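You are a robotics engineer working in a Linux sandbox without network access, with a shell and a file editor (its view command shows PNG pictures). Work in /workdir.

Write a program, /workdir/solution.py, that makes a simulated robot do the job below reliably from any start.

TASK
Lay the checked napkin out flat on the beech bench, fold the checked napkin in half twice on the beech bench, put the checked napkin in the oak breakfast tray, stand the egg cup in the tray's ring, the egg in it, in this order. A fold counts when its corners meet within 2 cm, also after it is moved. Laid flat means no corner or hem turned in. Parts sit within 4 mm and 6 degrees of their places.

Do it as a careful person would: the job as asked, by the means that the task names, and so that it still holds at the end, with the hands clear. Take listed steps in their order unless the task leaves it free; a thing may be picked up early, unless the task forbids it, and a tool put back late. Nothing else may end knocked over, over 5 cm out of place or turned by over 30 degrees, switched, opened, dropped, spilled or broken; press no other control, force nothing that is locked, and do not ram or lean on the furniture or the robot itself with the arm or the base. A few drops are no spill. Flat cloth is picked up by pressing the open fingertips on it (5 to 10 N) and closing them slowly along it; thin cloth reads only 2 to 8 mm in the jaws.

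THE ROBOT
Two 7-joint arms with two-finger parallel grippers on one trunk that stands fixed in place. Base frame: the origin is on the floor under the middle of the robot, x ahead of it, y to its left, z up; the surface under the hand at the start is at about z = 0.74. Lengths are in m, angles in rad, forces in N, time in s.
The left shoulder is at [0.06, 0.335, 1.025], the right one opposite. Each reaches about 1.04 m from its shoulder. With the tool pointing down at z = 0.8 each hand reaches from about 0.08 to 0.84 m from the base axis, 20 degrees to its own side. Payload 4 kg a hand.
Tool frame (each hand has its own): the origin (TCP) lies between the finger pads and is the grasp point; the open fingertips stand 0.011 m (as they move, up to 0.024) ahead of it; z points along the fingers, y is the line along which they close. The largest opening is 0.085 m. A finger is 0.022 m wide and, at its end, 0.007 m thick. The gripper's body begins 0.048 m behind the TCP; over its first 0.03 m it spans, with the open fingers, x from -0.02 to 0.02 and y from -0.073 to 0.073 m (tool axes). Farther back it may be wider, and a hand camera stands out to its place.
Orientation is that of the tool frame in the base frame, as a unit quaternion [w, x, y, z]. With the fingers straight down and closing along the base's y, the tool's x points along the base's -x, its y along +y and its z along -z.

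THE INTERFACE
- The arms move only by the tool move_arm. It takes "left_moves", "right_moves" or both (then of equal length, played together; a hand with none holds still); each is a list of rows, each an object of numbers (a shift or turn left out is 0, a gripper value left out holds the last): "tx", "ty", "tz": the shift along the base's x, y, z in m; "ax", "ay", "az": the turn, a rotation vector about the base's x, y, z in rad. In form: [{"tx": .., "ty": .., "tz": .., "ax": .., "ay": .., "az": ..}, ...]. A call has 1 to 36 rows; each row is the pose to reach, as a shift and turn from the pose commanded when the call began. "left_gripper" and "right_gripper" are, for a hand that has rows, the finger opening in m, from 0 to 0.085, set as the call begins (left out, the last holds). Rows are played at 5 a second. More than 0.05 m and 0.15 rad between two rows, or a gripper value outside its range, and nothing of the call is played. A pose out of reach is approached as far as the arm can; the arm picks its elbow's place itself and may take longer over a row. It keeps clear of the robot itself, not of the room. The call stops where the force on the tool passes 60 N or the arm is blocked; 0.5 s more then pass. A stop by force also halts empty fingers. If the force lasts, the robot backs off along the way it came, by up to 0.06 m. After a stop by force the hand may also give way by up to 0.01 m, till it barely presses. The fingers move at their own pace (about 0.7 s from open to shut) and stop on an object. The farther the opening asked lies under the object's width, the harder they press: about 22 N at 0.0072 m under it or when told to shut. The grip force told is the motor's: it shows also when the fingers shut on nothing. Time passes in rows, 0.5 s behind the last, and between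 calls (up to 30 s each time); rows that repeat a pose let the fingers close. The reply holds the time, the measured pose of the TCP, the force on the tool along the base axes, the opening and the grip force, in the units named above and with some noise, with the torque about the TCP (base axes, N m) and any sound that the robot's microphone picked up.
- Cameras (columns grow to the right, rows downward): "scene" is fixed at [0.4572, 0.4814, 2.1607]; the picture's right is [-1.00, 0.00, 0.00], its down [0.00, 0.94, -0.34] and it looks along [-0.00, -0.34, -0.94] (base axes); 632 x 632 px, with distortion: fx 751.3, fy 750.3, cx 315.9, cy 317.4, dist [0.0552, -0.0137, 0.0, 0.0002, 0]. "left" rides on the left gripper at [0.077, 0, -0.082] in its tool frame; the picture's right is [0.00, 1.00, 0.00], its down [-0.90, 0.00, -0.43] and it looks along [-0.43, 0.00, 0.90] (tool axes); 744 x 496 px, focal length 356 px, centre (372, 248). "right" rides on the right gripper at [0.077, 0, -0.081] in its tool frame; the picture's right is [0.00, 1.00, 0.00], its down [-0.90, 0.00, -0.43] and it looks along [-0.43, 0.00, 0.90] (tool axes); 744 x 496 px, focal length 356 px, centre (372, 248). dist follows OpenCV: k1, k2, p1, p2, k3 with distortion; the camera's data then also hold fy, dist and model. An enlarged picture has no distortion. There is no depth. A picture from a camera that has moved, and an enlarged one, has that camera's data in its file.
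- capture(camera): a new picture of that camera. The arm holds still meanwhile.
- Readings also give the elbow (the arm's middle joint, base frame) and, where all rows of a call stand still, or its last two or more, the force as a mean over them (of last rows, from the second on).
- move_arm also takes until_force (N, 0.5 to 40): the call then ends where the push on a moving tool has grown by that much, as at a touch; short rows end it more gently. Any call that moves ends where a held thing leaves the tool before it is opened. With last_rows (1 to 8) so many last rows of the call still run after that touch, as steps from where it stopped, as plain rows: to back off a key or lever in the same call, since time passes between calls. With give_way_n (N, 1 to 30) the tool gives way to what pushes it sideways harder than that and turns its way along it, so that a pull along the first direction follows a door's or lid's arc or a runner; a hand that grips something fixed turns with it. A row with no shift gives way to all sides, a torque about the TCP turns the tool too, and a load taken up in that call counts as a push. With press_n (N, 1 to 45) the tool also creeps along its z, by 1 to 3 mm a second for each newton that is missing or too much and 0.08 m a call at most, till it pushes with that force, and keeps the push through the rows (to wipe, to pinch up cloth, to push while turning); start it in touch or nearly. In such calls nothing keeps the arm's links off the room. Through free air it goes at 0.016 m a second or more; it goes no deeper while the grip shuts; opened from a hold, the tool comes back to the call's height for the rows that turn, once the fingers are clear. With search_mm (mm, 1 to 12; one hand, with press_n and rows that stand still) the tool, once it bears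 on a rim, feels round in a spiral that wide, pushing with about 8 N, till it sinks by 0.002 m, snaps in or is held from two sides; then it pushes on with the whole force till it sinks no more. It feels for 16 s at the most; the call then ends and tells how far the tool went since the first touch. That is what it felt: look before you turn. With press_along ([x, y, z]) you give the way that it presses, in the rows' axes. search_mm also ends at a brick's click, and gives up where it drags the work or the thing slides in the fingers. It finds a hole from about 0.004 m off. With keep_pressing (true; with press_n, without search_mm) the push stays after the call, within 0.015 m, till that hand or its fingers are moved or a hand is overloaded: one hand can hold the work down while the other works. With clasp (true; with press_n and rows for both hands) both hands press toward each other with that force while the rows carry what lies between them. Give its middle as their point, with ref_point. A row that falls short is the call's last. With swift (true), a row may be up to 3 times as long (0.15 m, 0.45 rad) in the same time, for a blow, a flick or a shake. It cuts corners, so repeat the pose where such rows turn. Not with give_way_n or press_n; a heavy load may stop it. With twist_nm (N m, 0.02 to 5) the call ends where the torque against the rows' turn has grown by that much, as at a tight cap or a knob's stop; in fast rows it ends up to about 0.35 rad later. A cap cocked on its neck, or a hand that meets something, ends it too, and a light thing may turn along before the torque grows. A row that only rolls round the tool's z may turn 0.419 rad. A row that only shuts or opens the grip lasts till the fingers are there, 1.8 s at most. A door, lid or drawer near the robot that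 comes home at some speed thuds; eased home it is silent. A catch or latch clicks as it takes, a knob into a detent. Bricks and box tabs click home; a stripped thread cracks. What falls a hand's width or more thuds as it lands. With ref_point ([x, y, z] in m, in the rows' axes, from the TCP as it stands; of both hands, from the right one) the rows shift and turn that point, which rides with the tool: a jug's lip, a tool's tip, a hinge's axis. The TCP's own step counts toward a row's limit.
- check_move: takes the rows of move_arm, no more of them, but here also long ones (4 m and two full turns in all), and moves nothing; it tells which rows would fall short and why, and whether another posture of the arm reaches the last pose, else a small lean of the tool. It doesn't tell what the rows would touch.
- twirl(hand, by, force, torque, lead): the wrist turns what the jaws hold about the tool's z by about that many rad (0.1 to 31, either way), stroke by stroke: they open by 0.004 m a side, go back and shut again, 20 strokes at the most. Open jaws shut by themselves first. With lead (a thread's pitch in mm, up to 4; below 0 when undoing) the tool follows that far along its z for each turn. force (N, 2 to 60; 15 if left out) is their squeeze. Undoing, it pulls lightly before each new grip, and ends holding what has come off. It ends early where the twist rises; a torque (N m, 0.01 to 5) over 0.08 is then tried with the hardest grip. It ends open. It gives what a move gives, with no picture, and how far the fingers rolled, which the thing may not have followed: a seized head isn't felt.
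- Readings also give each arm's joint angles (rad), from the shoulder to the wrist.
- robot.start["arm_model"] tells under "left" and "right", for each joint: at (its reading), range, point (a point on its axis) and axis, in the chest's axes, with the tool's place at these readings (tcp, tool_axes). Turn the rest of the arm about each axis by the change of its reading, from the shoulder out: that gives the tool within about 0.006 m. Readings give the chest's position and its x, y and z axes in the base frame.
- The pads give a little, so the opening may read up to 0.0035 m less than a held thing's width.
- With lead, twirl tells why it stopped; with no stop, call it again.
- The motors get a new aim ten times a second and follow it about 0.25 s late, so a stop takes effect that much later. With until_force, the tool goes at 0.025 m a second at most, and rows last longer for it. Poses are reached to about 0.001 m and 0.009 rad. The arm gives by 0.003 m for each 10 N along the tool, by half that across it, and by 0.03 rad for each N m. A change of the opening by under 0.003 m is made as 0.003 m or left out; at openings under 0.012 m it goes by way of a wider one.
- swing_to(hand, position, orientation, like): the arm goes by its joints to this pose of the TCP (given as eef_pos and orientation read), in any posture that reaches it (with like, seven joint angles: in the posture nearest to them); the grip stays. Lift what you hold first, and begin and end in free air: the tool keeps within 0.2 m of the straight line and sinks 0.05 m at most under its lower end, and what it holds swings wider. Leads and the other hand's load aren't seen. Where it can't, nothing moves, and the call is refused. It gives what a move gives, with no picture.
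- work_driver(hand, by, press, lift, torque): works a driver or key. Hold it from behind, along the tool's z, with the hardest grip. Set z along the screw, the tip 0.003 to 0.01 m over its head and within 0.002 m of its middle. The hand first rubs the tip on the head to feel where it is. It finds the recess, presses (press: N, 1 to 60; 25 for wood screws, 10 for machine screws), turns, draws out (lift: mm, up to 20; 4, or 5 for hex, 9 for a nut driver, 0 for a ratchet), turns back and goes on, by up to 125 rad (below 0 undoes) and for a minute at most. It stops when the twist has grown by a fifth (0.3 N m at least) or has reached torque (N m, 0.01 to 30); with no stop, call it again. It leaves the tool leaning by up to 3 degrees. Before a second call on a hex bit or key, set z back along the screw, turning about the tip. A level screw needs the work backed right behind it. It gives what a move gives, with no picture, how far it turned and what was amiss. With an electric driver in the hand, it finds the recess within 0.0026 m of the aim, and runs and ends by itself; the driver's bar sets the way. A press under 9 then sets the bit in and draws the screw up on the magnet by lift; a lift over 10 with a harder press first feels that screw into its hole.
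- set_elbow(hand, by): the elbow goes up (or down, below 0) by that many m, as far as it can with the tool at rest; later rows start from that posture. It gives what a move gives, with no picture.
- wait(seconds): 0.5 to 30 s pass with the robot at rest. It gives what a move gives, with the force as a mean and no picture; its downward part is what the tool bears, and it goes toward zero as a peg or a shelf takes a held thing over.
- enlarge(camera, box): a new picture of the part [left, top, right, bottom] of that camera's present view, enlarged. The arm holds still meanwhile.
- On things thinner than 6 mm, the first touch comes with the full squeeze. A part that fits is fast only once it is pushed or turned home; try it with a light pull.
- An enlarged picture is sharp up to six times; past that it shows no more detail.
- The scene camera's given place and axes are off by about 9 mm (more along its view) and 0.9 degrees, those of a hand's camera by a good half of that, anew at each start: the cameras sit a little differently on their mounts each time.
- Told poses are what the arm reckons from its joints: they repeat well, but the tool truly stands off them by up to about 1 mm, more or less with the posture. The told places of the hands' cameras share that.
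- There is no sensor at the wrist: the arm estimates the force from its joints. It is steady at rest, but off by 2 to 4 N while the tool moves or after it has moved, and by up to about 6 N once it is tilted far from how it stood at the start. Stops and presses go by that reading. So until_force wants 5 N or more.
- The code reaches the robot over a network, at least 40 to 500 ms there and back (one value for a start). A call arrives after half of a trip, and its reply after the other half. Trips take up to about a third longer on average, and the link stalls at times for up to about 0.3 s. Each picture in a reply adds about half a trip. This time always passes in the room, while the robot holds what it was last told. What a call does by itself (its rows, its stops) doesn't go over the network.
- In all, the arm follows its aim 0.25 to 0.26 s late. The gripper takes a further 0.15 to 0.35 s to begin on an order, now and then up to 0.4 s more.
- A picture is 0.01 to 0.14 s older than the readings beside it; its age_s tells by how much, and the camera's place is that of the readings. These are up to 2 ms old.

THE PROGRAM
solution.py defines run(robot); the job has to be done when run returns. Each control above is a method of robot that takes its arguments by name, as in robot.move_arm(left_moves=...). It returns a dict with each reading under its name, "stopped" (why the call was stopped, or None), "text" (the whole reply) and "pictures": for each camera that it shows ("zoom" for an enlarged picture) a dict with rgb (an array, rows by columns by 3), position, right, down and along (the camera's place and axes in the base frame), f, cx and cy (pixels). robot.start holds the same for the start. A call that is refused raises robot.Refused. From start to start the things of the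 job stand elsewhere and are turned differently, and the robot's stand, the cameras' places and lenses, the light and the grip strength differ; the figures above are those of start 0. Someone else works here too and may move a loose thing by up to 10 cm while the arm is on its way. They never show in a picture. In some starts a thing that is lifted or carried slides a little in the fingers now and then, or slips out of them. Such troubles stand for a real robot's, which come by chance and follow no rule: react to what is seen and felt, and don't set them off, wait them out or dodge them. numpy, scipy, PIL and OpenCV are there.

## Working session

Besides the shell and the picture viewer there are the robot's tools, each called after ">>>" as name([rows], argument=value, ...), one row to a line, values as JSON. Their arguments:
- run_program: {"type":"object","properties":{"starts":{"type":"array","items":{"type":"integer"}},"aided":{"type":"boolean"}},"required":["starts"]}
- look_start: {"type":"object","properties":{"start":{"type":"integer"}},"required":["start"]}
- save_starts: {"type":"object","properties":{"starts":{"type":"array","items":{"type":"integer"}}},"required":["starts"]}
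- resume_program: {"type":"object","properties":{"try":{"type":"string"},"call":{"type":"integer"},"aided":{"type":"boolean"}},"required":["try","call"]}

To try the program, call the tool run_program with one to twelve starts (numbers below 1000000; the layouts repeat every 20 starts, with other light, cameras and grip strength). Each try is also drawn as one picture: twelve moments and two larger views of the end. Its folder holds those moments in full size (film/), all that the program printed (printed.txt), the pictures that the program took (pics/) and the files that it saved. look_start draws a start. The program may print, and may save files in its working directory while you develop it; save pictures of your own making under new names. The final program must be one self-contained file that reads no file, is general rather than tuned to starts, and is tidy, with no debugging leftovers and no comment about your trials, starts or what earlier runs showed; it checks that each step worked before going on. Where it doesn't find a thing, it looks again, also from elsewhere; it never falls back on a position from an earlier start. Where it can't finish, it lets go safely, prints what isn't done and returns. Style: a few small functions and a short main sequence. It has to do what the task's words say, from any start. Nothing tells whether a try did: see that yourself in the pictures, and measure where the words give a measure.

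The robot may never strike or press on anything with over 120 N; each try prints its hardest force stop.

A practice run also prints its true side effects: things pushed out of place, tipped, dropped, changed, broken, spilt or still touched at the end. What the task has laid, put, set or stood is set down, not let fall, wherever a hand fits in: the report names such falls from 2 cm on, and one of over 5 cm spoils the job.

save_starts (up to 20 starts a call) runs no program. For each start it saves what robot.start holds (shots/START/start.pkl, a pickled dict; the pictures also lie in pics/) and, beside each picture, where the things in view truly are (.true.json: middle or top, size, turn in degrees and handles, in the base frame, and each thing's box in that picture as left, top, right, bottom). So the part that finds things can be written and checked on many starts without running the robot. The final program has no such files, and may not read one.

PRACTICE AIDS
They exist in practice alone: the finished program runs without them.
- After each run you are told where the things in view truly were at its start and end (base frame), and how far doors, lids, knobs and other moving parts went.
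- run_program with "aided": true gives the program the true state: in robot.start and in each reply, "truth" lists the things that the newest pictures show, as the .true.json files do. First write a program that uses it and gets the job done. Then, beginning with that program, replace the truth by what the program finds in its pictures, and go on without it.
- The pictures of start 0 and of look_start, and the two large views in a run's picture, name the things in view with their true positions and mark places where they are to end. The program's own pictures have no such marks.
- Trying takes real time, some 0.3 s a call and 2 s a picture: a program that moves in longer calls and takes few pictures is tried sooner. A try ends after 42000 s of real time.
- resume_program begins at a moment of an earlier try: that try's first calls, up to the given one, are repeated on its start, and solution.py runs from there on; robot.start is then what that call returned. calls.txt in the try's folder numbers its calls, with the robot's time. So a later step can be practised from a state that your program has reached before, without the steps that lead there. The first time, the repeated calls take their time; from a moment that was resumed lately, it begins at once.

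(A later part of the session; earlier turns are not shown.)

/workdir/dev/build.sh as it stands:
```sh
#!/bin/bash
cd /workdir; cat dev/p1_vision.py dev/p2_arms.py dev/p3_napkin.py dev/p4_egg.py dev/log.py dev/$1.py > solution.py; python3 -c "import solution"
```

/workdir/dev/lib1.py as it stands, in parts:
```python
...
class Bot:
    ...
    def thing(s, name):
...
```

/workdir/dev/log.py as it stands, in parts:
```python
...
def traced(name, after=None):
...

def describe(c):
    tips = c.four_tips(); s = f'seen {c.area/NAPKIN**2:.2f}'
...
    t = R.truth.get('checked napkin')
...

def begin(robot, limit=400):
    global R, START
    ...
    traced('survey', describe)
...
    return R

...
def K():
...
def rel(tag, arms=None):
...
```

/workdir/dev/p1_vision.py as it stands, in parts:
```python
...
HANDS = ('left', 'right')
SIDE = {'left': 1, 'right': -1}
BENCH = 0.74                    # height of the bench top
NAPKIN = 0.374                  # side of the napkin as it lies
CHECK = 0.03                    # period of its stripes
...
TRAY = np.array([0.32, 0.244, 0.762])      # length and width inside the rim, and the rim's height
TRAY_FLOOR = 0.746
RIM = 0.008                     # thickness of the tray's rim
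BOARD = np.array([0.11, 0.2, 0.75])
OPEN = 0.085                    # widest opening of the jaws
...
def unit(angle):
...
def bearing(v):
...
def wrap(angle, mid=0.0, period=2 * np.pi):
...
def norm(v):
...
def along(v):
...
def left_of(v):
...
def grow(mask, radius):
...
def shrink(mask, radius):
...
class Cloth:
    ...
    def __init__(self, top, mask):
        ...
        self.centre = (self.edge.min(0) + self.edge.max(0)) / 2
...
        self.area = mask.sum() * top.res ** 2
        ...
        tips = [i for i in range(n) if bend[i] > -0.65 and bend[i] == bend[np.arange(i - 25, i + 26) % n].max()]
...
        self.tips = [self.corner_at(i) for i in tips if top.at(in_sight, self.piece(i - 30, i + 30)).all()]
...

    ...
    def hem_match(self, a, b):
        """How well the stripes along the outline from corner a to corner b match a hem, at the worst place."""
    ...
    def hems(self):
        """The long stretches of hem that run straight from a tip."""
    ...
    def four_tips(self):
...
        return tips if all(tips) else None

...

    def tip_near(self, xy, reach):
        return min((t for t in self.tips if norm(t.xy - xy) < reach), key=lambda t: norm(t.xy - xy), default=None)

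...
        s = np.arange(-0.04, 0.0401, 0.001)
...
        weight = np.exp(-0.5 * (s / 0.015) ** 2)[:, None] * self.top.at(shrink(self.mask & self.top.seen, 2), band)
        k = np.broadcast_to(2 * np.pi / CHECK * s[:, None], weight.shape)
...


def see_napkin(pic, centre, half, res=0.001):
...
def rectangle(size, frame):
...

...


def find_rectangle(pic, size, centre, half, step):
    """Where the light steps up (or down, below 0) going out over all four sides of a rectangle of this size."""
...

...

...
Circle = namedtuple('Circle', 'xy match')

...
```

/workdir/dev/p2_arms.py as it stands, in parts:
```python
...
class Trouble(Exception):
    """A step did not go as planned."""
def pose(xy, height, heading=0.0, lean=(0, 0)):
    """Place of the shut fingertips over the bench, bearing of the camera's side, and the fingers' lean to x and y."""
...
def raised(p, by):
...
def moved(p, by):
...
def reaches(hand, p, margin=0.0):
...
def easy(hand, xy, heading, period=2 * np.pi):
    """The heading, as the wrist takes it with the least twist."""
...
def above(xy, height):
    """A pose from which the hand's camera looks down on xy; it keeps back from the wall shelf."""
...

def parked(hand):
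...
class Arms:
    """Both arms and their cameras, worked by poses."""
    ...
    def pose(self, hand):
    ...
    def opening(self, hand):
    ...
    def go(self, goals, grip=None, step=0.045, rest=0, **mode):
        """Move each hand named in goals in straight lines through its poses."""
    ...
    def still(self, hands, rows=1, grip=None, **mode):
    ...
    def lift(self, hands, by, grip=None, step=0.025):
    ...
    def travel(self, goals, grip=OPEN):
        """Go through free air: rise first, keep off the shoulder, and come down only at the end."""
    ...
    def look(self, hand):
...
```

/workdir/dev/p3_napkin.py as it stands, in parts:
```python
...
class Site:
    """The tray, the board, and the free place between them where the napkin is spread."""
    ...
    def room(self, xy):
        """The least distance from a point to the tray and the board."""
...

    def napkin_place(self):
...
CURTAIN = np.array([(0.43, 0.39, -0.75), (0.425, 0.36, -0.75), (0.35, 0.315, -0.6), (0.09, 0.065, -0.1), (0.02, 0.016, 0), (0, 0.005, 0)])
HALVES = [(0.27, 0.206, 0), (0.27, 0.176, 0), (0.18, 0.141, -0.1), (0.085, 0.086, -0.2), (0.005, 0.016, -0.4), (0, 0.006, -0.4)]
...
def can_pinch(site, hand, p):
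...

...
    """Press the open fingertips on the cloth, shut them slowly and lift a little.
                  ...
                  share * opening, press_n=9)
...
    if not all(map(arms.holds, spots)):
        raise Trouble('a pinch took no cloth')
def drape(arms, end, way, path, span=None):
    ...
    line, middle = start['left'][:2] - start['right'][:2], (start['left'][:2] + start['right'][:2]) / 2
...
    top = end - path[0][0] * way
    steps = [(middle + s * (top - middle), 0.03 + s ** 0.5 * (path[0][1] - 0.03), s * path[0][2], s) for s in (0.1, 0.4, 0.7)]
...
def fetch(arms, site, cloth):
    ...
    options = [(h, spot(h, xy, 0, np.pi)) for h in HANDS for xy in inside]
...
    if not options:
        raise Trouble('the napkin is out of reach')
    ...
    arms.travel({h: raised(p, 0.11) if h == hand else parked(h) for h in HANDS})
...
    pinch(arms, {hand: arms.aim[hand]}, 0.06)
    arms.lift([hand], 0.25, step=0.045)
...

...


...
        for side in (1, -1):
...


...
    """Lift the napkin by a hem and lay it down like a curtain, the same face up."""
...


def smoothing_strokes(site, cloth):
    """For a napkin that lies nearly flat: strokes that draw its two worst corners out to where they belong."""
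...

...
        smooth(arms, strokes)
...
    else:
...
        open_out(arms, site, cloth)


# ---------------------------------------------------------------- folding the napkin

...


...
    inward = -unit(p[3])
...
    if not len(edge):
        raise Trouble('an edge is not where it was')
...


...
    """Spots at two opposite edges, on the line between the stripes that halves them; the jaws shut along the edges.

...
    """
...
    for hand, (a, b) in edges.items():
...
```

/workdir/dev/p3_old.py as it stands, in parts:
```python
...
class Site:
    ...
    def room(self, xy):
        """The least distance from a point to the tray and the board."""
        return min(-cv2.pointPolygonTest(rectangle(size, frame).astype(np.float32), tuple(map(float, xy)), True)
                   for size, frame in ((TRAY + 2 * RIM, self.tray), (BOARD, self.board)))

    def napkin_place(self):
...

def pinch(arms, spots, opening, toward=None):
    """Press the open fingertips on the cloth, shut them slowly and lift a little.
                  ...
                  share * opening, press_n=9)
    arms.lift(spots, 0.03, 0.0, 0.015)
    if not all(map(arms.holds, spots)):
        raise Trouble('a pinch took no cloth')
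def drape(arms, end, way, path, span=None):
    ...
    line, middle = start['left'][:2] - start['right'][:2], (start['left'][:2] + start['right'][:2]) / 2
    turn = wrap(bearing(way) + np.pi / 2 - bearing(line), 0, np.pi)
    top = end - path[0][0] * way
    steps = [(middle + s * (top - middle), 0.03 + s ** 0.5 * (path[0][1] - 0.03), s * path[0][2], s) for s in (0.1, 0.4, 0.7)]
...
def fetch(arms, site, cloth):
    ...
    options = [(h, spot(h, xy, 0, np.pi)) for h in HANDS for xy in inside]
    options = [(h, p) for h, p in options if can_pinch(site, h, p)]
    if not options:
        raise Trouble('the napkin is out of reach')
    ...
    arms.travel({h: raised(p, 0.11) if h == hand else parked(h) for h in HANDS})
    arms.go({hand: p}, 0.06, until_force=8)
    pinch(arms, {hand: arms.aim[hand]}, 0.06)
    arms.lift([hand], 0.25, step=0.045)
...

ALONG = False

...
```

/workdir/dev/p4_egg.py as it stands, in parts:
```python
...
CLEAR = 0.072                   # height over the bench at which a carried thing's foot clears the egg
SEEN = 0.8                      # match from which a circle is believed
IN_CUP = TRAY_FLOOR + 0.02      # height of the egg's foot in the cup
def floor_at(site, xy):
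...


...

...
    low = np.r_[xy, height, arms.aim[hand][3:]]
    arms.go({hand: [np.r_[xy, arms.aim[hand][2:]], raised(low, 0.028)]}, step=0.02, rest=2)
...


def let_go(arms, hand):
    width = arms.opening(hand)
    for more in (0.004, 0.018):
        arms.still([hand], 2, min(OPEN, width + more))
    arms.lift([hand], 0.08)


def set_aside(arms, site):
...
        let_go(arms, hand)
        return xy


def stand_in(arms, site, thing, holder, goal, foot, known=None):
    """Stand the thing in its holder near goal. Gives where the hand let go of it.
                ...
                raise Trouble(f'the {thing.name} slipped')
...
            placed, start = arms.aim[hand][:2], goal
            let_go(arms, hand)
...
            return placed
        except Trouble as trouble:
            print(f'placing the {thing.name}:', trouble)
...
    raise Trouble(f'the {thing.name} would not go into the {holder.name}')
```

View /tmp/a.png

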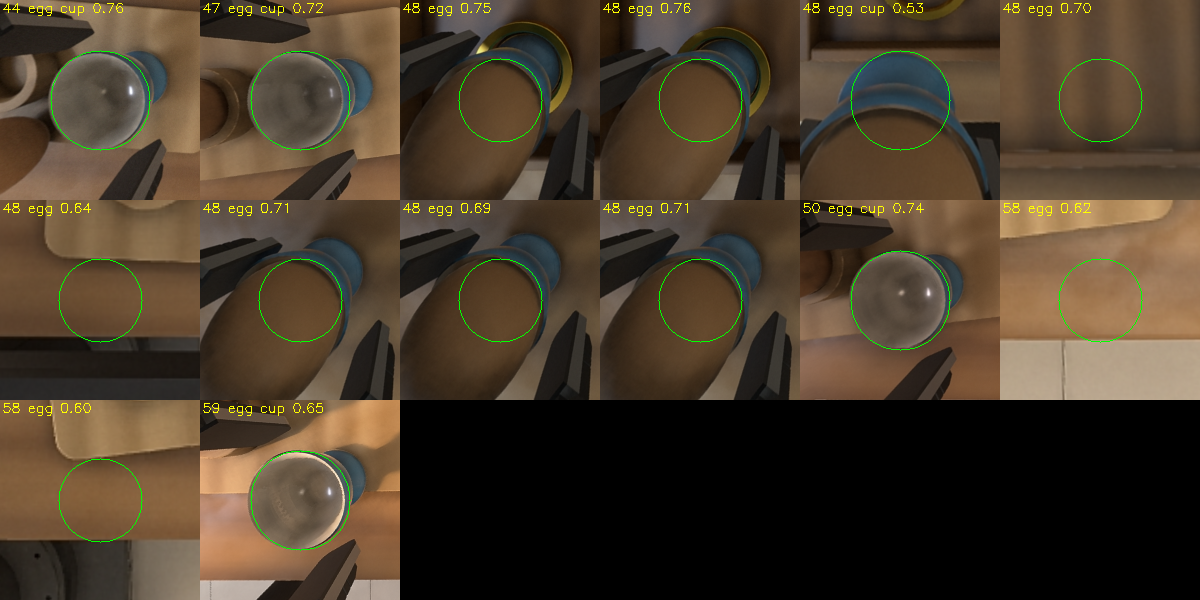

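```bash
cd /workdir; cp dev/p3_napkin.py dev/p3_old.py; python3 - <<'EOF'
p='/workdir/dev/p1_vision.py'; s=open(p).read()
s=s.replace("self.whole = top.seen[grow(mask, 3)].mean() > 0.999","self.whole = top.seen[grow(mask, 10)].all()")
s=s.replace("in_sight = shrink(top.seen, 10)","in_sight = shrink(top.seen, 7)")
old=s[s.index("    def stripe_phase("):s.index("        weight = np.exp(-0.5 * (s / 0.015)")]
s=s.replace(old,'''    def stripe_phase(self, xy, direction, depths=(0.008, 0.038)):
        """Distance from xy, a point on the outline, along its direction to the nearest middle of a red stripe."""
        s = np.arange(-0.04, 0.0401, 0.001)
        band = xy + s[:, None, None] * direction + np.arange(*depths, 0.001)[:, None] * left_of(direction)
''')
s=s.replace('''    def tip_near(self''','''    def box(self):
        """The corners of the least rectangle round the outline, anticlockwise from the near left one."""
        box = cv2.boxPoints(cv2.minAreaRect(self.edge.astype(np.float32))).astype(float)
        return np.array(sorted(box, key=lambda xy: wrap(bearing(xy - box.mean(0)), 1.5 * np.pi)))

    def tip_near(self''')
old=s[s.index('        """The tips at the corners of the outline'):s.index("        return tips if all(tips)")]
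s=s.replace(old,'''        """The tips at the corners of the box; None if one is lacking."""
        tips = [self.tip_near(xy, 0.05) for xy in self.box()]
''')
s=s.replace("EGG = Round('egg', 0.0215, 0.026, 0.0135,","EGG = Round('egg', 0.0215, 0.026, 0.016,").replace("RING = Round('ring', 0.03, 0.014,","RING = Round('ring', 0.03, 0.01,")
open(p,'w').write(s)

p='/workdir/dev/p2_arms.py'; s=open(p).read()
s=s.replace("""    x = min(xy[0] - 0.065, 0.5)
    return pose((x, xy[1]), height, 0, (0.25 + (xy[0] - 0.065 - x) / (height + 0.15), 0))""","""    x = min(xy[0] - 0.07, 0.5)
    return pose((x, xy[1]), height, 0, (0.28 + (xy[0] - 0.07 - x) / (height + 0.15), 0))""")
open(p,'w').write(s)

p='/workdir/dev/p4_egg.py'; s=open(p).read()
s=s.replace("SEEN = 0.75 ","SEEN = 0.8  ")
s=s.replace('''    for size, frame, floor in ((BOARD, site.board, BOARD[2]), (TRAY, site.tray, TRAY_FLOOR)):
        if cv2.pointPolygonTest(rectangle(size, frame).astype(np.float32), tuple(map(float, xy)), True) > -0.003:
            return floor
    return BENCH
''','''    return BOARD[2] if depth_in(BOARD, site.board, xy) > -0.003 else TRAY_FLOOR if depth_in(TRAY, site.tray, xy) > 0 else BENCH
''')
old=s[s.index("def seat("):s.index("def stand_in(")]
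s=s.replace(old,'''def lower(arms, hand, xy, height):
    """Lower the held thing at xy until it is borne. Gives how far over that height the fingertips then stand."""
    low = np.r_[xy, height, arms.aim[hand][3:]]
    arms.go({hand: [np.r_[xy, arms.aim[hand][2:]], raised(low, 0.028)]}, step=0.02, rest=2)
    arms.go({hand: raised(low, -0.01)}, step=0.003, until_force=5)
    return arms.aim[hand][2] - height


def let_go(arms, hand):
    width = arms.opening(hand)
    for more in (0.004, 0.018):
        arms.still([hand], 2, min(OPEN, width + more))
    arms.lift([hand], 0.08)


def set_aside(arms, site):
    """Bring the hands up, and stand what one of them holds at the free place. Gives that place, if one did."""
    arms.go({h: raised(p, max(0, BENCH + 0.1 - p[2])) for h, p in arms.aim.items()}, step=0.025)
    xy = site.middle - (0.08, 0)
    for hand in filter(arms.holds, HANDS):
        arms.travel({hand: np.r_[xy, arms.aim[hand][2:]]}, None)
        lower(arms, hand, xy, BENCH + 0.02)
        let_go(arms, hand)
        return xy


''')
old=s[s.index("            seat(arms, hand, known"):]
s=s.replace(old,'''            xy = known if known is not None and norm(known - goal) < 0.004 else goal
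            if lower(arms, hand, xy, foot + hold) > thing.early:
                raise Trouble(f'the {thing.name} is borne too high')
            placed, start = arms.aim[hand][:2], goal
            let_go(arms, hand)
            if norm(sight(arms, hand, np.r_[goal, over[2:]], thing, foot) - goal) > 0.006:
                raise Trouble(f'the {thing.name} does not sit in the {holder.name}')
            return placed
        except Trouble as trouble:
            print(f'placing the {thing.name}:', trouble)
            aside = set_aside(arms, site)
            start = start if aside is None else aside
    raise Trouble(f'the {thing.name} would not go into the {holder.name}')
''').replace("            print('  ', hand, lean)\n","")
open(p,'w').write(s)
p='/workdir/dev/p1_vision.py'; s=open(p).read()
old=s[s.index("# level: height of the widest"):s.index("Circle = namedtuple")]
s=s.replace(old,'''# level: height of the widest circle over the foot; hue: weights of the red, tan and light by which it stands out;
# hold: height of the fingertips on it; early: how much too soon the hand may be stopped when it is set in its place
Round = namedtuple('Round', 'name radius level hue hold early')
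CUP = Round('egg cup', 0.025, 0.042, (-0.5, -0.5, 0), 0.022, 0.004)
EGG = Round('egg', 0.0215, 0.026, (2, 0.7, 0.15), 0.016, 0.009)
RING = Round('ring', 0.03, 0.01, (-0.6, 0.6, 0.15), None, None)
''')
s=s.replace('''def find_rectangle(''','''def depth_in(size, frame, xy):
    """How far a point lies inside a rectangle; below 0 outside it."""
    return cv2.pointPolygonTest(rectangle(size, frame).astype(np.float32), tuple(map(float, xy)), True)


def find_rectangle(''')
open(p,'w').write(s)

p='/workdir/dev/p3_napkin.py'; s=open(p).read()
s=s.replace('''        return min(-cv2.pointPolygonTest(rectangle(size, frame).astype(np.float32), tuple(map(float, xy)), True)
                   for size, frame in ((TRAY + 2 * RIM, self.tray), (BOARD, self.board)))
''','''        return -max(depth_in(TRAY + 2 * RIM, self.tray, xy), depth_in(BOARD, self.board, xy))
''')
s=s.replace("def pinch(arms, spots, opening, toward=None):","def pinch(arms, spots, opening, toward=None, rise=0.03):").replace("arms.lift(spots, 0.03, 0.0, 0.015)\n    if not all(map(arms.holds, spots))","arms.lift(spots, rise, 0.0, 0.015)\n    if not all(map(arms.holds, spots))")
s=s.replace("    turn = wrap(bearing(way) + np.pi / 2 - bearing(line), 0, np.pi)\n","    turn = wrap(bearing(abs(left_of(way))) - bearing(line))\n")
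s=s.replace("    options = [(h, p) for h, p in options if can_pinch(site, h, p)]\n","    options = [(h, p) for h, p in options if can_pinch(site, h, p) or reaches(h, p) and depth_in(TRAY, site.tray, p[:2]) > 0.06]\n")
s=s.replace("    arms.go({hand: p}, 0.06, until_force=8)\n","    arms.go({hand: raised(p, 0.04)}, 0.06)\n    arms.go({hand: p}, until_force=8)\n")
old=s[s.index("ALONG = False"):s.index("def smoothing_strokes")]
s=s.replace(old,'''Hold = namedtuple('Hold', 'spots way shift full merit')


def hem_holds(site, cloth):
    """The ways in which both hands can take a hem near its ends, the jaws shutting along it."""
    for hem in cloth.hems():
        length = norm(hem.ends[1] - hem.ends[0])
        places = [(xy + 0.034 * sense * way + 0.016 * left_of(way), left_of(way))
                  for xy, way, sense in zip(hem.ends, hem.ways, (hem.sense, -hem.sense))]
        for side in (1, -1):
            (left, inward), (right, _) = places[::side]
            line = left - right
            spots = {h: spot(h, xy, wrap(bearing(across), bearing(line) - np.pi / 2, np.pi)) for h, (xy, across) in zip(HANDS, places[::side])}
            if line[1] > -0.04 and all(can_pinch(site, h, p) for h, p in spots.items()):
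                full = length > 0.335
                yield Hold(spots, np.sign(inward @ left_of(line)), side * max(0, NAPKIN - length) / 2, full,
                           hem.clean + 2 * full + 10 * min(length, 0.36) + line[1])


def hang_flat(arms, site, hold):
    """Lift the napkin by a hem and lay it down like a curtain, the same face up."""
    line = hold.spots['left'][:2] - hold.spots['right'][:2]
    pinch(arms, hold.spots, 0.04, {h: -SIDE[h] * along(line) for h in HANDS})
    end = site.middle + (hold.way * (NAPKIN / 2 - 0.015), hold.shift)
    drape(arms, end, np.array([hold.way, 0]), CURTAIN * [1, 1, hold.way < 0], norm(line) - 0.04)


''')
old=s[s.index("def spread("):]
s=s.replace(old,'''def spread(arms, site, cloth, steps):
    """One more step toward a flat napkin; `steps` names those before it, and this one is added."""
    strokes = smoothing_strokes(site, cloth)
    hold = max(hem_holds(site, cloth), key=lambda h: h.merit, default=None)
    hung = [step for step in steps if step != 'smooth']
    if strokes and steps[-2:] != ['smooth'] * 2:
        steps.append('smooth')
        smooth(arms, strokes)
    elif hold and (hold.full or hung[-2:] != ['part hem'] * 2) and (len(hung) < 5 or 'corner' in hung[-5:]):
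        steps.append('hem' if hold.full else 'part hem')
        hang_flat(arms, site, hold)
    else:
        steps.append('corner')
        open_out(arms, site, cloth)


# ---------------------------------------------------------------- folding the napkin

GATHER = 0.039                  # opening of the jaws for the pinch that starts a fold
INSET = 0.016                   # from an edge to the middle of a finger that pinches it
COVER = 0.011


def trued(view, p, to_red, inset, depths=(0.008, 0.038)):
    """The spot p at an edge, set by a close view: `inset` from the edge, and `to_red` beside a red stripe's middle."""
    inward = -unit(p[3])
    edge = view.edge[norm(view.edge - p[:2]) < 0.032]
    if not len(edge):
        raise Trouble('an edge is not where it was')
    xy, way = p[:2] + np.median((edge - p[:2]) @ inward) * inward, -left_of(inward)
    return np.r_[xy + view.stripe_phase(xy + to_red, way, depths) * way + inset * inward, p[2:]]


def middle_spots(arms, site, cloth, edges):
    """Spots at two opposite edges, on the line between the stripes that halves them; the jaws shut along the edges.

    Also gives the step from that line to the middle of the red stripe beside it.
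    """
    spots, reds = {}, {}
    for hand, (a, b) in edges.items():
        way, middle = along(b.xy - a.xy), (a.xy + b.xy) / 2
        spots[hand] = spot(hand, middle + INSET * left_of(way), bearing(-left_of(way)))
        reds[hand] = cloth.stripe_phase(middle, way) * way
        if not can_pinch(site, hand, spots[hand]):
            raise Trouble('the napkin lies out of reach')
    to_red = CHECK / 4 * np.sign((reds['left'] + reds['right']) @ way) * way
    apart = max(0, 0.3 - 1.5 * norm(spots['left'][:2] - spots['right'][:2]))
    spots = {h: moved(p, reds[h] - to_red) - np.r_[0, 0, 0, 0, apart * unit(p[3])] for h, p in spots.items()}
    return {h: trued(view, spots[h], to_red, INSET) for h, view in close_look(arms, spots).items()}, to_red


def fold_once(arms, site, cloth):
    """Lift the flat napkin by the middles of two hems and lay it down doubled, the fold at the far side."""
    near_left, near_right, far_right, far_left = cloth.four_tips()
    pinch(arms, middle_spots(arms, site, cloth, {'left': (far_left, near_left), 'right': (near_right, far_right)})[0], GATHER)
    drape(arms, np.array([site.napkin_place()[0] + NAPKIN / 4, site.y]), unit(0), HALVES)


def fold_again(arms, site, cloth):
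    """Lift the doubled napkin by the middles of its fold and of its lower hem, and lay it down doubled again.

    A pinch at the open side takes only the upper layer, so the left hand first draws that one back.
    """
    near_left, near_right, far_right, far_left = cloth.four_tips()
    spots, to_red = middle_spots(arms, site, cloth, {'left': (far_right, far_left), 'right': (near_left, near_right)})
    fold, hem = spots['left'], spots['right']
    inward = along(fold[:2] - hem[:2])
    upper = pose(fold[:2] - 0.06 * inward, 0.006, fold[3], -0.25 * inward)
    arms.go({'left': raised(upper, 0.11), 'right': moved(arms.aim['right'], -0.04 * inward)})
    pinch(arms, {'left': upper}, 0.029)
    arms.go({'left': raised(moved(upper, 0.015 * inward), 0.041)}, step=0.02, rest=1)
    view = see_napkin(arms.look('right'), hem[:2], 0.13)
    if view is None:
        raise Trouble('the napkin is not where it was')
    lower_hem = trued(view, np.r_[hem[:4], -0.03 * inward], to_red, COVER - 0.011, (0.003, 0.015))
    pinch(arms, {'right': lower_hem}, GATHER, rise=0.004)
    arms.go({'left': moved(upper, 0.005 * inward)}, step=0.02)
    arms.still(['left'], 1, GATHER)
    pinch(arms, {'left': fold}, GATHER, rise=0.004)
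    arms.lift(HANDS, 0.026, step=0.015)
    drape(arms, np.array([site.napkin_place()[0], min(site.y + 0.15, 0.24)]), unit(np.pi / 2), HALVES)


def lies_folded(cloth, length, slack):
    """Whether the napkin fills a rectangle half its side deep and `length` wide, with at most `slack` sticking out."""
    box = cloth.box()
    sides = norm(box[[1, 3]] - box[0])
    excess = sides - (length, NAPKIN / 2)
    return cloth.whole and excess.max() < slack and excess.min() > -0.012 and cloth.area > 0.92 * sides.prod()
''')
open(p,'w').write(s)
EOF
cat > dev/x9.py <<'EOF'

def fold_edge(cloth):
    """The far and the near end of the last fold, which lies to the left."""
    near, _, _, far = cloth.box(); way = along(near - far)
    s, depth = (cloth.edge - far) @ way, (cloth.edge - far) @ left_of(way)
    edge = cloth.edge[(depth < 0.03) & (s > 0.035) & (s < 0.15)]
    way, middle = along(np.array([-1, -np.polyfit(edge[:, 0], edge[:, 1], 1)[0]])), edge.mean(0)
    s = (cloth.edge[abs((cloth.edge - middle) @ left_of(way) - 0.02) < 0.004] - middle) @ way
    return middle + s.min() * way, middle + s.max() * way

def carry(arms, site, cloth, v):
    O, P = fold_edge(cloth); way = along(P - O); n = left_of(way); bite, o = 0.034, 0.042
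    ahead = left_of(unit(site.tray.turn)); end = site.napkin_place() + (NAPKIN / 4 - bite + 0.002) * ahead
    at = {'left': (O + P) / 2} if v in 'ab' else {'left': O + 0.02 * way, 'right': P - 0.025 * way}
    spots = {h: pose(xy + (bite - o / 2) * n, 0.003, easy(h, xy, bearing(-way) + (np.pi if h == 'right' else 0), np.pi if len(at) == 1 else 2 * np.pi),
                     0.1 * n + (0 if len(at) == 1 else 0.1 * SIDE[h] * way)) for h, xy in at.items()}
    arms.travel({h: raised(spots[h], 0.11) if h in spots else parked(h) for h in HANDS})
    pinch(arms, spots, o, {h: n for h in spots}); arms.look('left'); rel('carry pinched', arms)
    a = dict(arms.aim); mid = np.mean([a[h][:2] for h in spots], 0); turn = wrap(bearing(ahead) - bearing(-n)); H = {'a': 0.065, 'b': 0.1, 'c': 0.05}[v]
    def where(h, xy, z, s):
        off = a[h][:2] - mid
        return pose(xy + norm(off) * unit(bearing(off) + s * turn), z, a[h][3] + s * turn, a[h][4:] - 0.1 * n - (0.3 * ahead * min(1, z / H) if len(at) == 1 else 0))
    arms.go({h: [where(h, mid - 0.015 * n, H, 0.1), where(h, (mid + end) / 2, H, 0.6), where(h, end - 0.04 * ahead, H, 1), where(h, end, 0.016, 1)] for h in spots}, step=0.02)
    release(arms, list(spots))

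def spreadness(tag, cloth):
    k = K(); b = cloth.box(); s = norm(b[[1, 3]] - b[0])
    pairs = sorted(norm(k[:, None] - k)[np.triu_indices(4, 1)] * 1000)
    print(f'  {tag} box {(s * 1000).round()} fill {cloth.area / s.prod():.2f} at {b.mean(0).round(3)} pairs {np.round(pairs).astype(int).tolist()}', str(((k - k.mean(0)) * 1000).round().astype(int).tolist()).replace(', ', ' ') if pairs[-1] < 200 else '')

def run(robot):
    global COVER
    arms = Arms(begin(robot, 400)); site = Site(arms)
    k = START % 20 + START // 20; COVER = (0.009, 0.013)[k % 2]; v = 'abc'[k % 3]
    if v == 'c' and site.y > 0.09: v = 'b'
    print('variant', COVER, v)
    folds, steps, view = 0, [], (np.array([0.6, site.y - 0.3]), 0.46); px = site.napkin_place()[0]
    try:
        while True:
            cloth = survey(arms, site, *view)
            if folds: spreadness(f'FOLD {folds}', cloth)
            try:
                if folds == 3: return
                if folds == 2 and lies_folded(cloth, NAPKIN / 2, 0.04):
                    folds, view = 3, (site.napkin_place(), 0.24); carry(arms, site, cloth, v)
                elif folds == 1 and lies_folded(cloth, NAPKIN, 0.016) and cloth.four_tips():
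                    folds, view = 2, ((px, site.y + 0.06), 0.24); fold_again(arms, site, cloth)
                elif lies_flat(cloth):
                    folds, view = 1, ((px, site.y), 0.3); fold_once(arms, site, cloth)
                else:
                    folds, view = 0, (site.middle, 0.46); spread(arms, site, cloth, steps); print('  ', steps[-1])
            except Trouble as trouble:
                print('TROUBLE', trouble); set_down(arms, site)
    except (Trouble, SystemError) as e: print('END', e)
EOF
python3 - <<'EOF'
p='/workdir/dev/log.py'; s=open(p).read()
s=s.replace("for n in ('open_out', 'hang_flat', 'smooth', 'fetch', 'set_down', 'fold_once', 'fold_again'): traced(n)","for n in ('fetch',): traced(n)")
old=s[s.index("def describe(c):"):s.index("def begin(")]
s=s.replace(old,'''def describe(c):
    tips = c.four_tips(); s = f'seen {c.area/NAPKIN**2:.2f}'
    if tips and c.area > 0.85 * NAPKIN ** 2:
        xy = np.array([t.xy for t in tips]); s += f' m{min(t.match for t in tips):.2f} {(norm(xy-np.roll(xy,-1,0))*1000).round().astype(int).tolist()} h{min(c.hem_match(a,b) for a,b in zip(tips,tips[1:]+tips[:1])):.2f}'
    t = R.truth.get('checked napkin')
    if t and t['lies_open'] > 0.85: k = K(); s += f" | {t['lies_open']} {(norm(k - np.roll(k, 1, 0)) * 1000).round().astype(int).tolist()} {t['top_z']}"
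    print(f'[{R.n}] t={R.t:.0f}', s.replace(', ', ' '), end=' ')

''')
open(p,'w').write(s)
EOF
dev/build.sh x9; timeout 500 python3 dev/mock.py 1 2>&1 | tail -30
```

```text
variant 0.013 b
[6] t=11 seen 0.17    corner
[31] t=66 seen 0.65    hem
[44] t=96 seen 0.97 m0.33 [369 361 381 361] h-0.33    smooth
[51] t=108 seen 1.03 m0.97 [380 378 381 380] h0.96 [67] t=137 seen 0.52   FOLD 1 box [382. 191.] fill 0.99 at [0.55  0.075] pairs [0, 0, 0, 0, 0, 0] [[0 0 0] [0 0 0] [0 0 0] [0 0 0]]
[103] t=197 seen 0.26   FOLD 2 box [191. 190.] fill 0.99 at [0.542 0.137] pairs [0, 0, 0, 0, 0, 0] [[0 0 0] [0 0 0] [0 0 0] [0 0 0]]
[112] carry pinched [0, 0, 0] [[0 0 0] [0 0 0] [0 0 0] [0 0 0]] max 0 0 0 [0.002, 0.085]
[117] t=220 seen 0.26   FOLD 3 box [191. 191.] fill 0.99 at [0.543 0.388] pairs [0, 0, 0, 0, 0, 0] [[0 0 0] [0 0 0] [0 0 0] [0 0 0]]
real 7
```

```bash
cd /workdir; ls; ls dev; wc -l dev/p*.py dev/x9.py solution.py; cat dev/x9.py; cat dev/log.py
```

```text
__pycache__
dev
pics
runs
shots
solution.py
start0
act1.py
build.sh
cal.py
crop.py
e1.py
e10.py
e11.py
e2.py
e3.py
e4.py
e5.py
e6.py
e7.py
e8.py
e9.py
ids.py
kin.py
last.sh
ld.py
lib0.py
lib1.py
lock
log.py
m.py
mock.py
p1_vision.py
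p2_arms.py
p3_napkin.py
p3_old.py
p4_egg.py
sv.py
t1.py
t2.py
t3.py
tops.py
vis.py
x1.py
x2.py
x3.py
x4.py
x5.py
x6.py
x7.py
x8.py
x9.py
   359 dev/p1_vision.py
   161 dev/p2_arms.py
   343 dev/p3_napkin.py
   325 dev/p3_old.py
   132 dev/p4_egg.py
    54 dev/x9.py
  1131 solution.py
  2505 total

def fold_edge(cloth):
    """The far and the near end of the last fold, which lies to the left."""
    near, _, _, far = cloth.box(); way = along(near - far)
    s, depth = (cloth.edge - far) @ way, (cloth.edge - far) @ left_of(way)
    edge = cloth.edge[(depth < 0.03) & (s > 0.035) & (s < 0.15)]
    way, middle = along(np.array([-1, -np.polyfit(edge[:, 0], edge[:, 1], 1)[0]])), edge.mean(0)
    s = (cloth.edge[abs((cloth.edge - middle) @ left_of(way) - 0.02) < 0.004] - middle) @ way
    return middle + s.min() * way, middle + s.max() * way

def carry(arms, site, cloth, v):
    O, P = fold_edge(cloth); way = along(P - O); n = left_of(way); bite, o = 0.034, 0.042
    ahead = left_of(unit(site.tray.turn)); end = site.napkin_place() + (NAPKIN / 4 - bite + 0.002) * ahead
    at = {'left': (O + P) / 2} if v in 'ab' else {'left': O + 0.02 * way, 'right': P - 0.025 * way}
    spots = {h: pose(xy + (bite - o / 2) * n, 0.003, easy(h, xy, bearing(-way) + (np.pi if h == 'right' else 0), np.pi if len(at) == 1 else 2 * np.pi),
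                     0.1 * n + (0 if len(at) == 1 else 0.1 * SIDE[h] * way)) for h, xy in at.items()}
    arms.travel({h: raised(spots[h], 0.11) if h in spots else parked(h) for h in HANDS})
    pinch(arms, spots, o, {h: n for h in spots}); arms.look('left'); rel('carry pinched', arms)
    a = dict(arms.aim); mid = np.mean([a[h][:2] for h in spots], 0); turn = wrap(bearing(ahead) - bearing(-n)); H = {'a': 0.065, 'b': 0.1, 'c': 0.05}[v]
    def where(h, xy, z, s):
        off = a[h][:2] - mid
        return pose(xy + norm(off) * unit(bearing(off) + s * turn), z, a[h][3] + s * turn, a[h][4:] - 0.1 * n - (0.3 * ahead * min(1, z / H) if len(at) == 1 else 0))
    arms.go({h: [where(h, mid - 0.015 * n, H, 0.1), where(h, (mid + end) / 2, H, 0.6), where(h, end - 0.04 * ahead, H, 1), where(h, end, 0.016, 1)] for h in spots}, step=0.02)
    release(arms, list(spots))

def spreadness(tag, cloth):
    k = K(); b = cloth.box(); s = norm(b[[1, 3]] - b[0])
    pairs = sorted(norm(k[:, None] - k)[np.triu_indices(4, 1)] * 1000)
    print(f'  {tag} box {(s * 1000).round()} fill {cloth.area / s.prod():.2f} at {b.mean(0).round(3)} pairs {np.round(pairs).astype(int).tolist()}', str(((k - k.mean(0)) * 1000).round().astype(int).tolist()).replace(', ', ' ') if pairs[-1] < 200 else '')

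def run(robot):
    global COVER
    arms = Arms(begin(robot, 400)); site = Site(arms)
    k = START % 20 + START // 20; COVER = (0.009, 0.013)[k % 2]; v = 'abc'[k % 3]
    if v == 'c' and site.y > 0.09: v = 'b'
    print('variant', COVER, v)
    folds, steps, view = 0, [], (np.array([0.6, site.y - 0.3]), 0.46); px = site.napkin_place()[0]
    try:
        while True:
            cloth = survey(arms, site, *view)
            if folds: spreadness(f'FOLD {folds}', cloth)
            try:
                if folds == 3: return
                if folds == 2 and lies_folded(cloth, NAPKIN / 2, 0.04):
                    folds, view = 3, (site.napkin_place(), 0.24); carry(arms, site, cloth, v)
                elif folds == 1 and lies_folded(cloth, NAPKIN, 0.016) and cloth.four_tips():
                    folds, view = 2, ((px, site.y + 0.06), 0.24); fold_again(arms, site, cloth)
                elif lies_flat(cloth):
                    folds, view = 1, ((px, site.y), 0.3); fold_once(arms, site, cloth)
                else:
                    folds, view = 0, (site.middle, 0.46); spread(arms, site, cloth, steps); print('  ', steps[-1])
            except Trouble as trouble:
                print('TROUBLE', trouble); set_down(arms, site)
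    except (Trouble, SystemError) as e: print('END', e)


# ================= DEV
import time, json, pickle, traceback
class Logged:
    def __init__(s, robot, limit=400):
        s.r = robot; s.start = robot.start; s.Refused = robot.Refused; s.n = 0; s.t0 = time.time(); s.log = open('log.txt', 'w'); s.limit = limit; s.held = False
        s.truth = {t['name'] + ('' if 'centre' in t else ' top'): t for t in robot.start.get('truth') or []}; s.t = robot.start['time_s']; s.tb = s.t
    def __getattr__(s, name):
        def call(**k):
            if s.t - s.tb > s.limit: raise SystemError('time limit')
            r = getattr(s.r, name)(**k); s.n += 1; s.t = r.get('time_s') or s.t
            extra = [l for l in r['text'].split('\n') if not l.startswith(('left_', 'right_', 'chest', 'time_s', 'left joints', 'right joints', 'stopped in'))]
            fr = [f.name for f in traceback.extract_stack()[:-1] if f.filename.endswith('solution.py') and f.name not in ('play', 'run', 'wrapped')]
            args = {a: (len(v) if isinstance(v, list) and a.endswith('moves') else v) for a, v in k.items()}
            s.log.write(f"[{s.n}] {'>'.join(fr[-3:])} t={s.t} real={time.time()-s.t0:.0f} {args} {(r.get('stopped') or '')[:90]} " + ' | '.join(f"{h[0]} {r[h+'_eef_pos']} F{r[h+'_contact_force']} o{r[h+'_opening']} g{r[h+'_grip_force']} q7 {r[h+'_joint angles'][6]}" for h in HANDS if h+'_eef_pos' in r) + str(extra if 'left_eef_pos' in r and extra else '') + '\n')
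            if 'left_eef_pos' in r and (extra or r.get('stopped') and 'seat' not in fr): print(f'  [{s.n}]', fr[-3:], (r.get('stopped') or '')[:70], extra)
            held = any(r.get(h + '_grip_force', 0) > 8 and r[h + '_opening'] > 0.03 for h in HANDS)
            for t in r.get('truth') or []:
                key = t['name'] + ('' if 'centre' in t else ' top'); old = s.truth.get(key); s.truth[key] = t
                if t['name'] == 'checked napkin': s.log.write(f"      NAPKIN {(np.array(t['own_corners'])*1000).round().astype(int).tolist()} {t['lies_open']} {t['top_z']}\n")
                elif old and 'centre' in t and norm(np.subtract(old['centre'], t['centre'])) > 0.003 and not s.held and not held: print(f'  [{s.n}] MOVED', key, old['centre'], t['centre'], t.get('tilt'))
            s.log.flush(); s.held = held if 'left_eef_pos' in r else s.held
            return r
        return call
    def nap(s, tag=''):
        t = s.truth.get('checked napkin')
        if not t: print(f'[{s.n}] t={s.t}', tag); return
        K = np.array(t['own_corners']); D = norm(K[:, None] - K)
        sides = (norm(K - np.roll(K, 1, 0)) * 1000).round().astype(int).tolist()
        print(f'[{s.n}] t={s.t}', tag, (K * 1000).round().astype(int).tolist(), 'sides', sides, f'max {D.max()*1000:.0f}', t['lies_open'], t['top_z'])

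def traced(name, after=None):
    f = globals()[name]
    def wrapped(*a, **k):
        if not after: print('  >', name)
        out = f(*a, **k)
        if after: after(out)
        return out
    globals()[name] = wrapped

def describe(c):
    tips = c.four_tips(); s = f'seen {c.area/NAPKIN**2:.2f}'
    if tips and c.area > 0.85 * NAPKIN ** 2:
        xy = np.array([t.xy for t in tips]); s += f' m{min(t.match for t in tips):.2f} {(norm(xy-np.roll(xy,-1,0))*1000).round().astype(int).tolist()} h{min(c.hem_match(a,b) for a,b in zip(tips,tips[1:]+tips[:1])):.2f}'
    t = R.truth.get('checked napkin')
    if t and t['lies_open'] > 0.85: k = K(); s += f" | {t['lies_open']} {(norm(k - np.roll(k, 1, 0)) * 1000).round().astype(int).tolist()} {t['top_z']}"
    print(f'[{R.n}] t={R.t:.0f}', s.replace(', ', ' '), end=' ')

def begin(robot, limit=400):
    global R, START
    import os
    R = Logged(robot, limit); START = int(os.getcwd().split('start')[-1]) if 'start' in os.getcwd() else 0
    traced('survey', describe)
    for n in ('fetch',): traced(n)
    return R

def slot():
    import os
    for k in range(200):
        try: os.mkdir(f'/workdir/dev/lock/{k}'); return k
        except FileExistsError: pass

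def resumed(robot, tray, board, limit=400):
    begin(robot, limit)
    r = R.wait(seconds=0.5)
    R.start = dict(r, pictures={h: R.capture(camera=h)['pictures'][h] for h in HANDS})
    site = Site.__new__(Site); it = iter([Frame(np.array(f[:2]), f[2], 1) for f in (tray, board)])
    globals()['locate'], keep = (lambda *a: next(it)), locate
    arms = Arms(R); site.__init__(arms); globals()['locate'] = keep
    return arms, site

def K():
    if "checked napkin" not in R.truth: R.truth["checked napkin"] = dict(own_corners=np.zeros((4, 3)), lies_open=0, top_z=0)
    return np.array(R.truth['checked napkin']['own_corners'])

def rel(tag, arms=None):
    k = K(); m = k.mean(0)
    print(f'[{R.n}]', tag, (m * 1000).round().astype(int).tolist(), str(((k - m) * 1000).round().astype(int).tolist()).replace(', ', ' '), f'max {norm(k[:, None] - k).max()*1000:.0f}', R.truth['checked napkin']['lies_open'], R.truth['checked napkin']['top_z'], [arms.opening(h) for h in HANDS] if arms else '')

def zoom(hands=HANDS):
    for h in hands: R.enlarge(camera=h, box=[252, 190, 492, 380])
```

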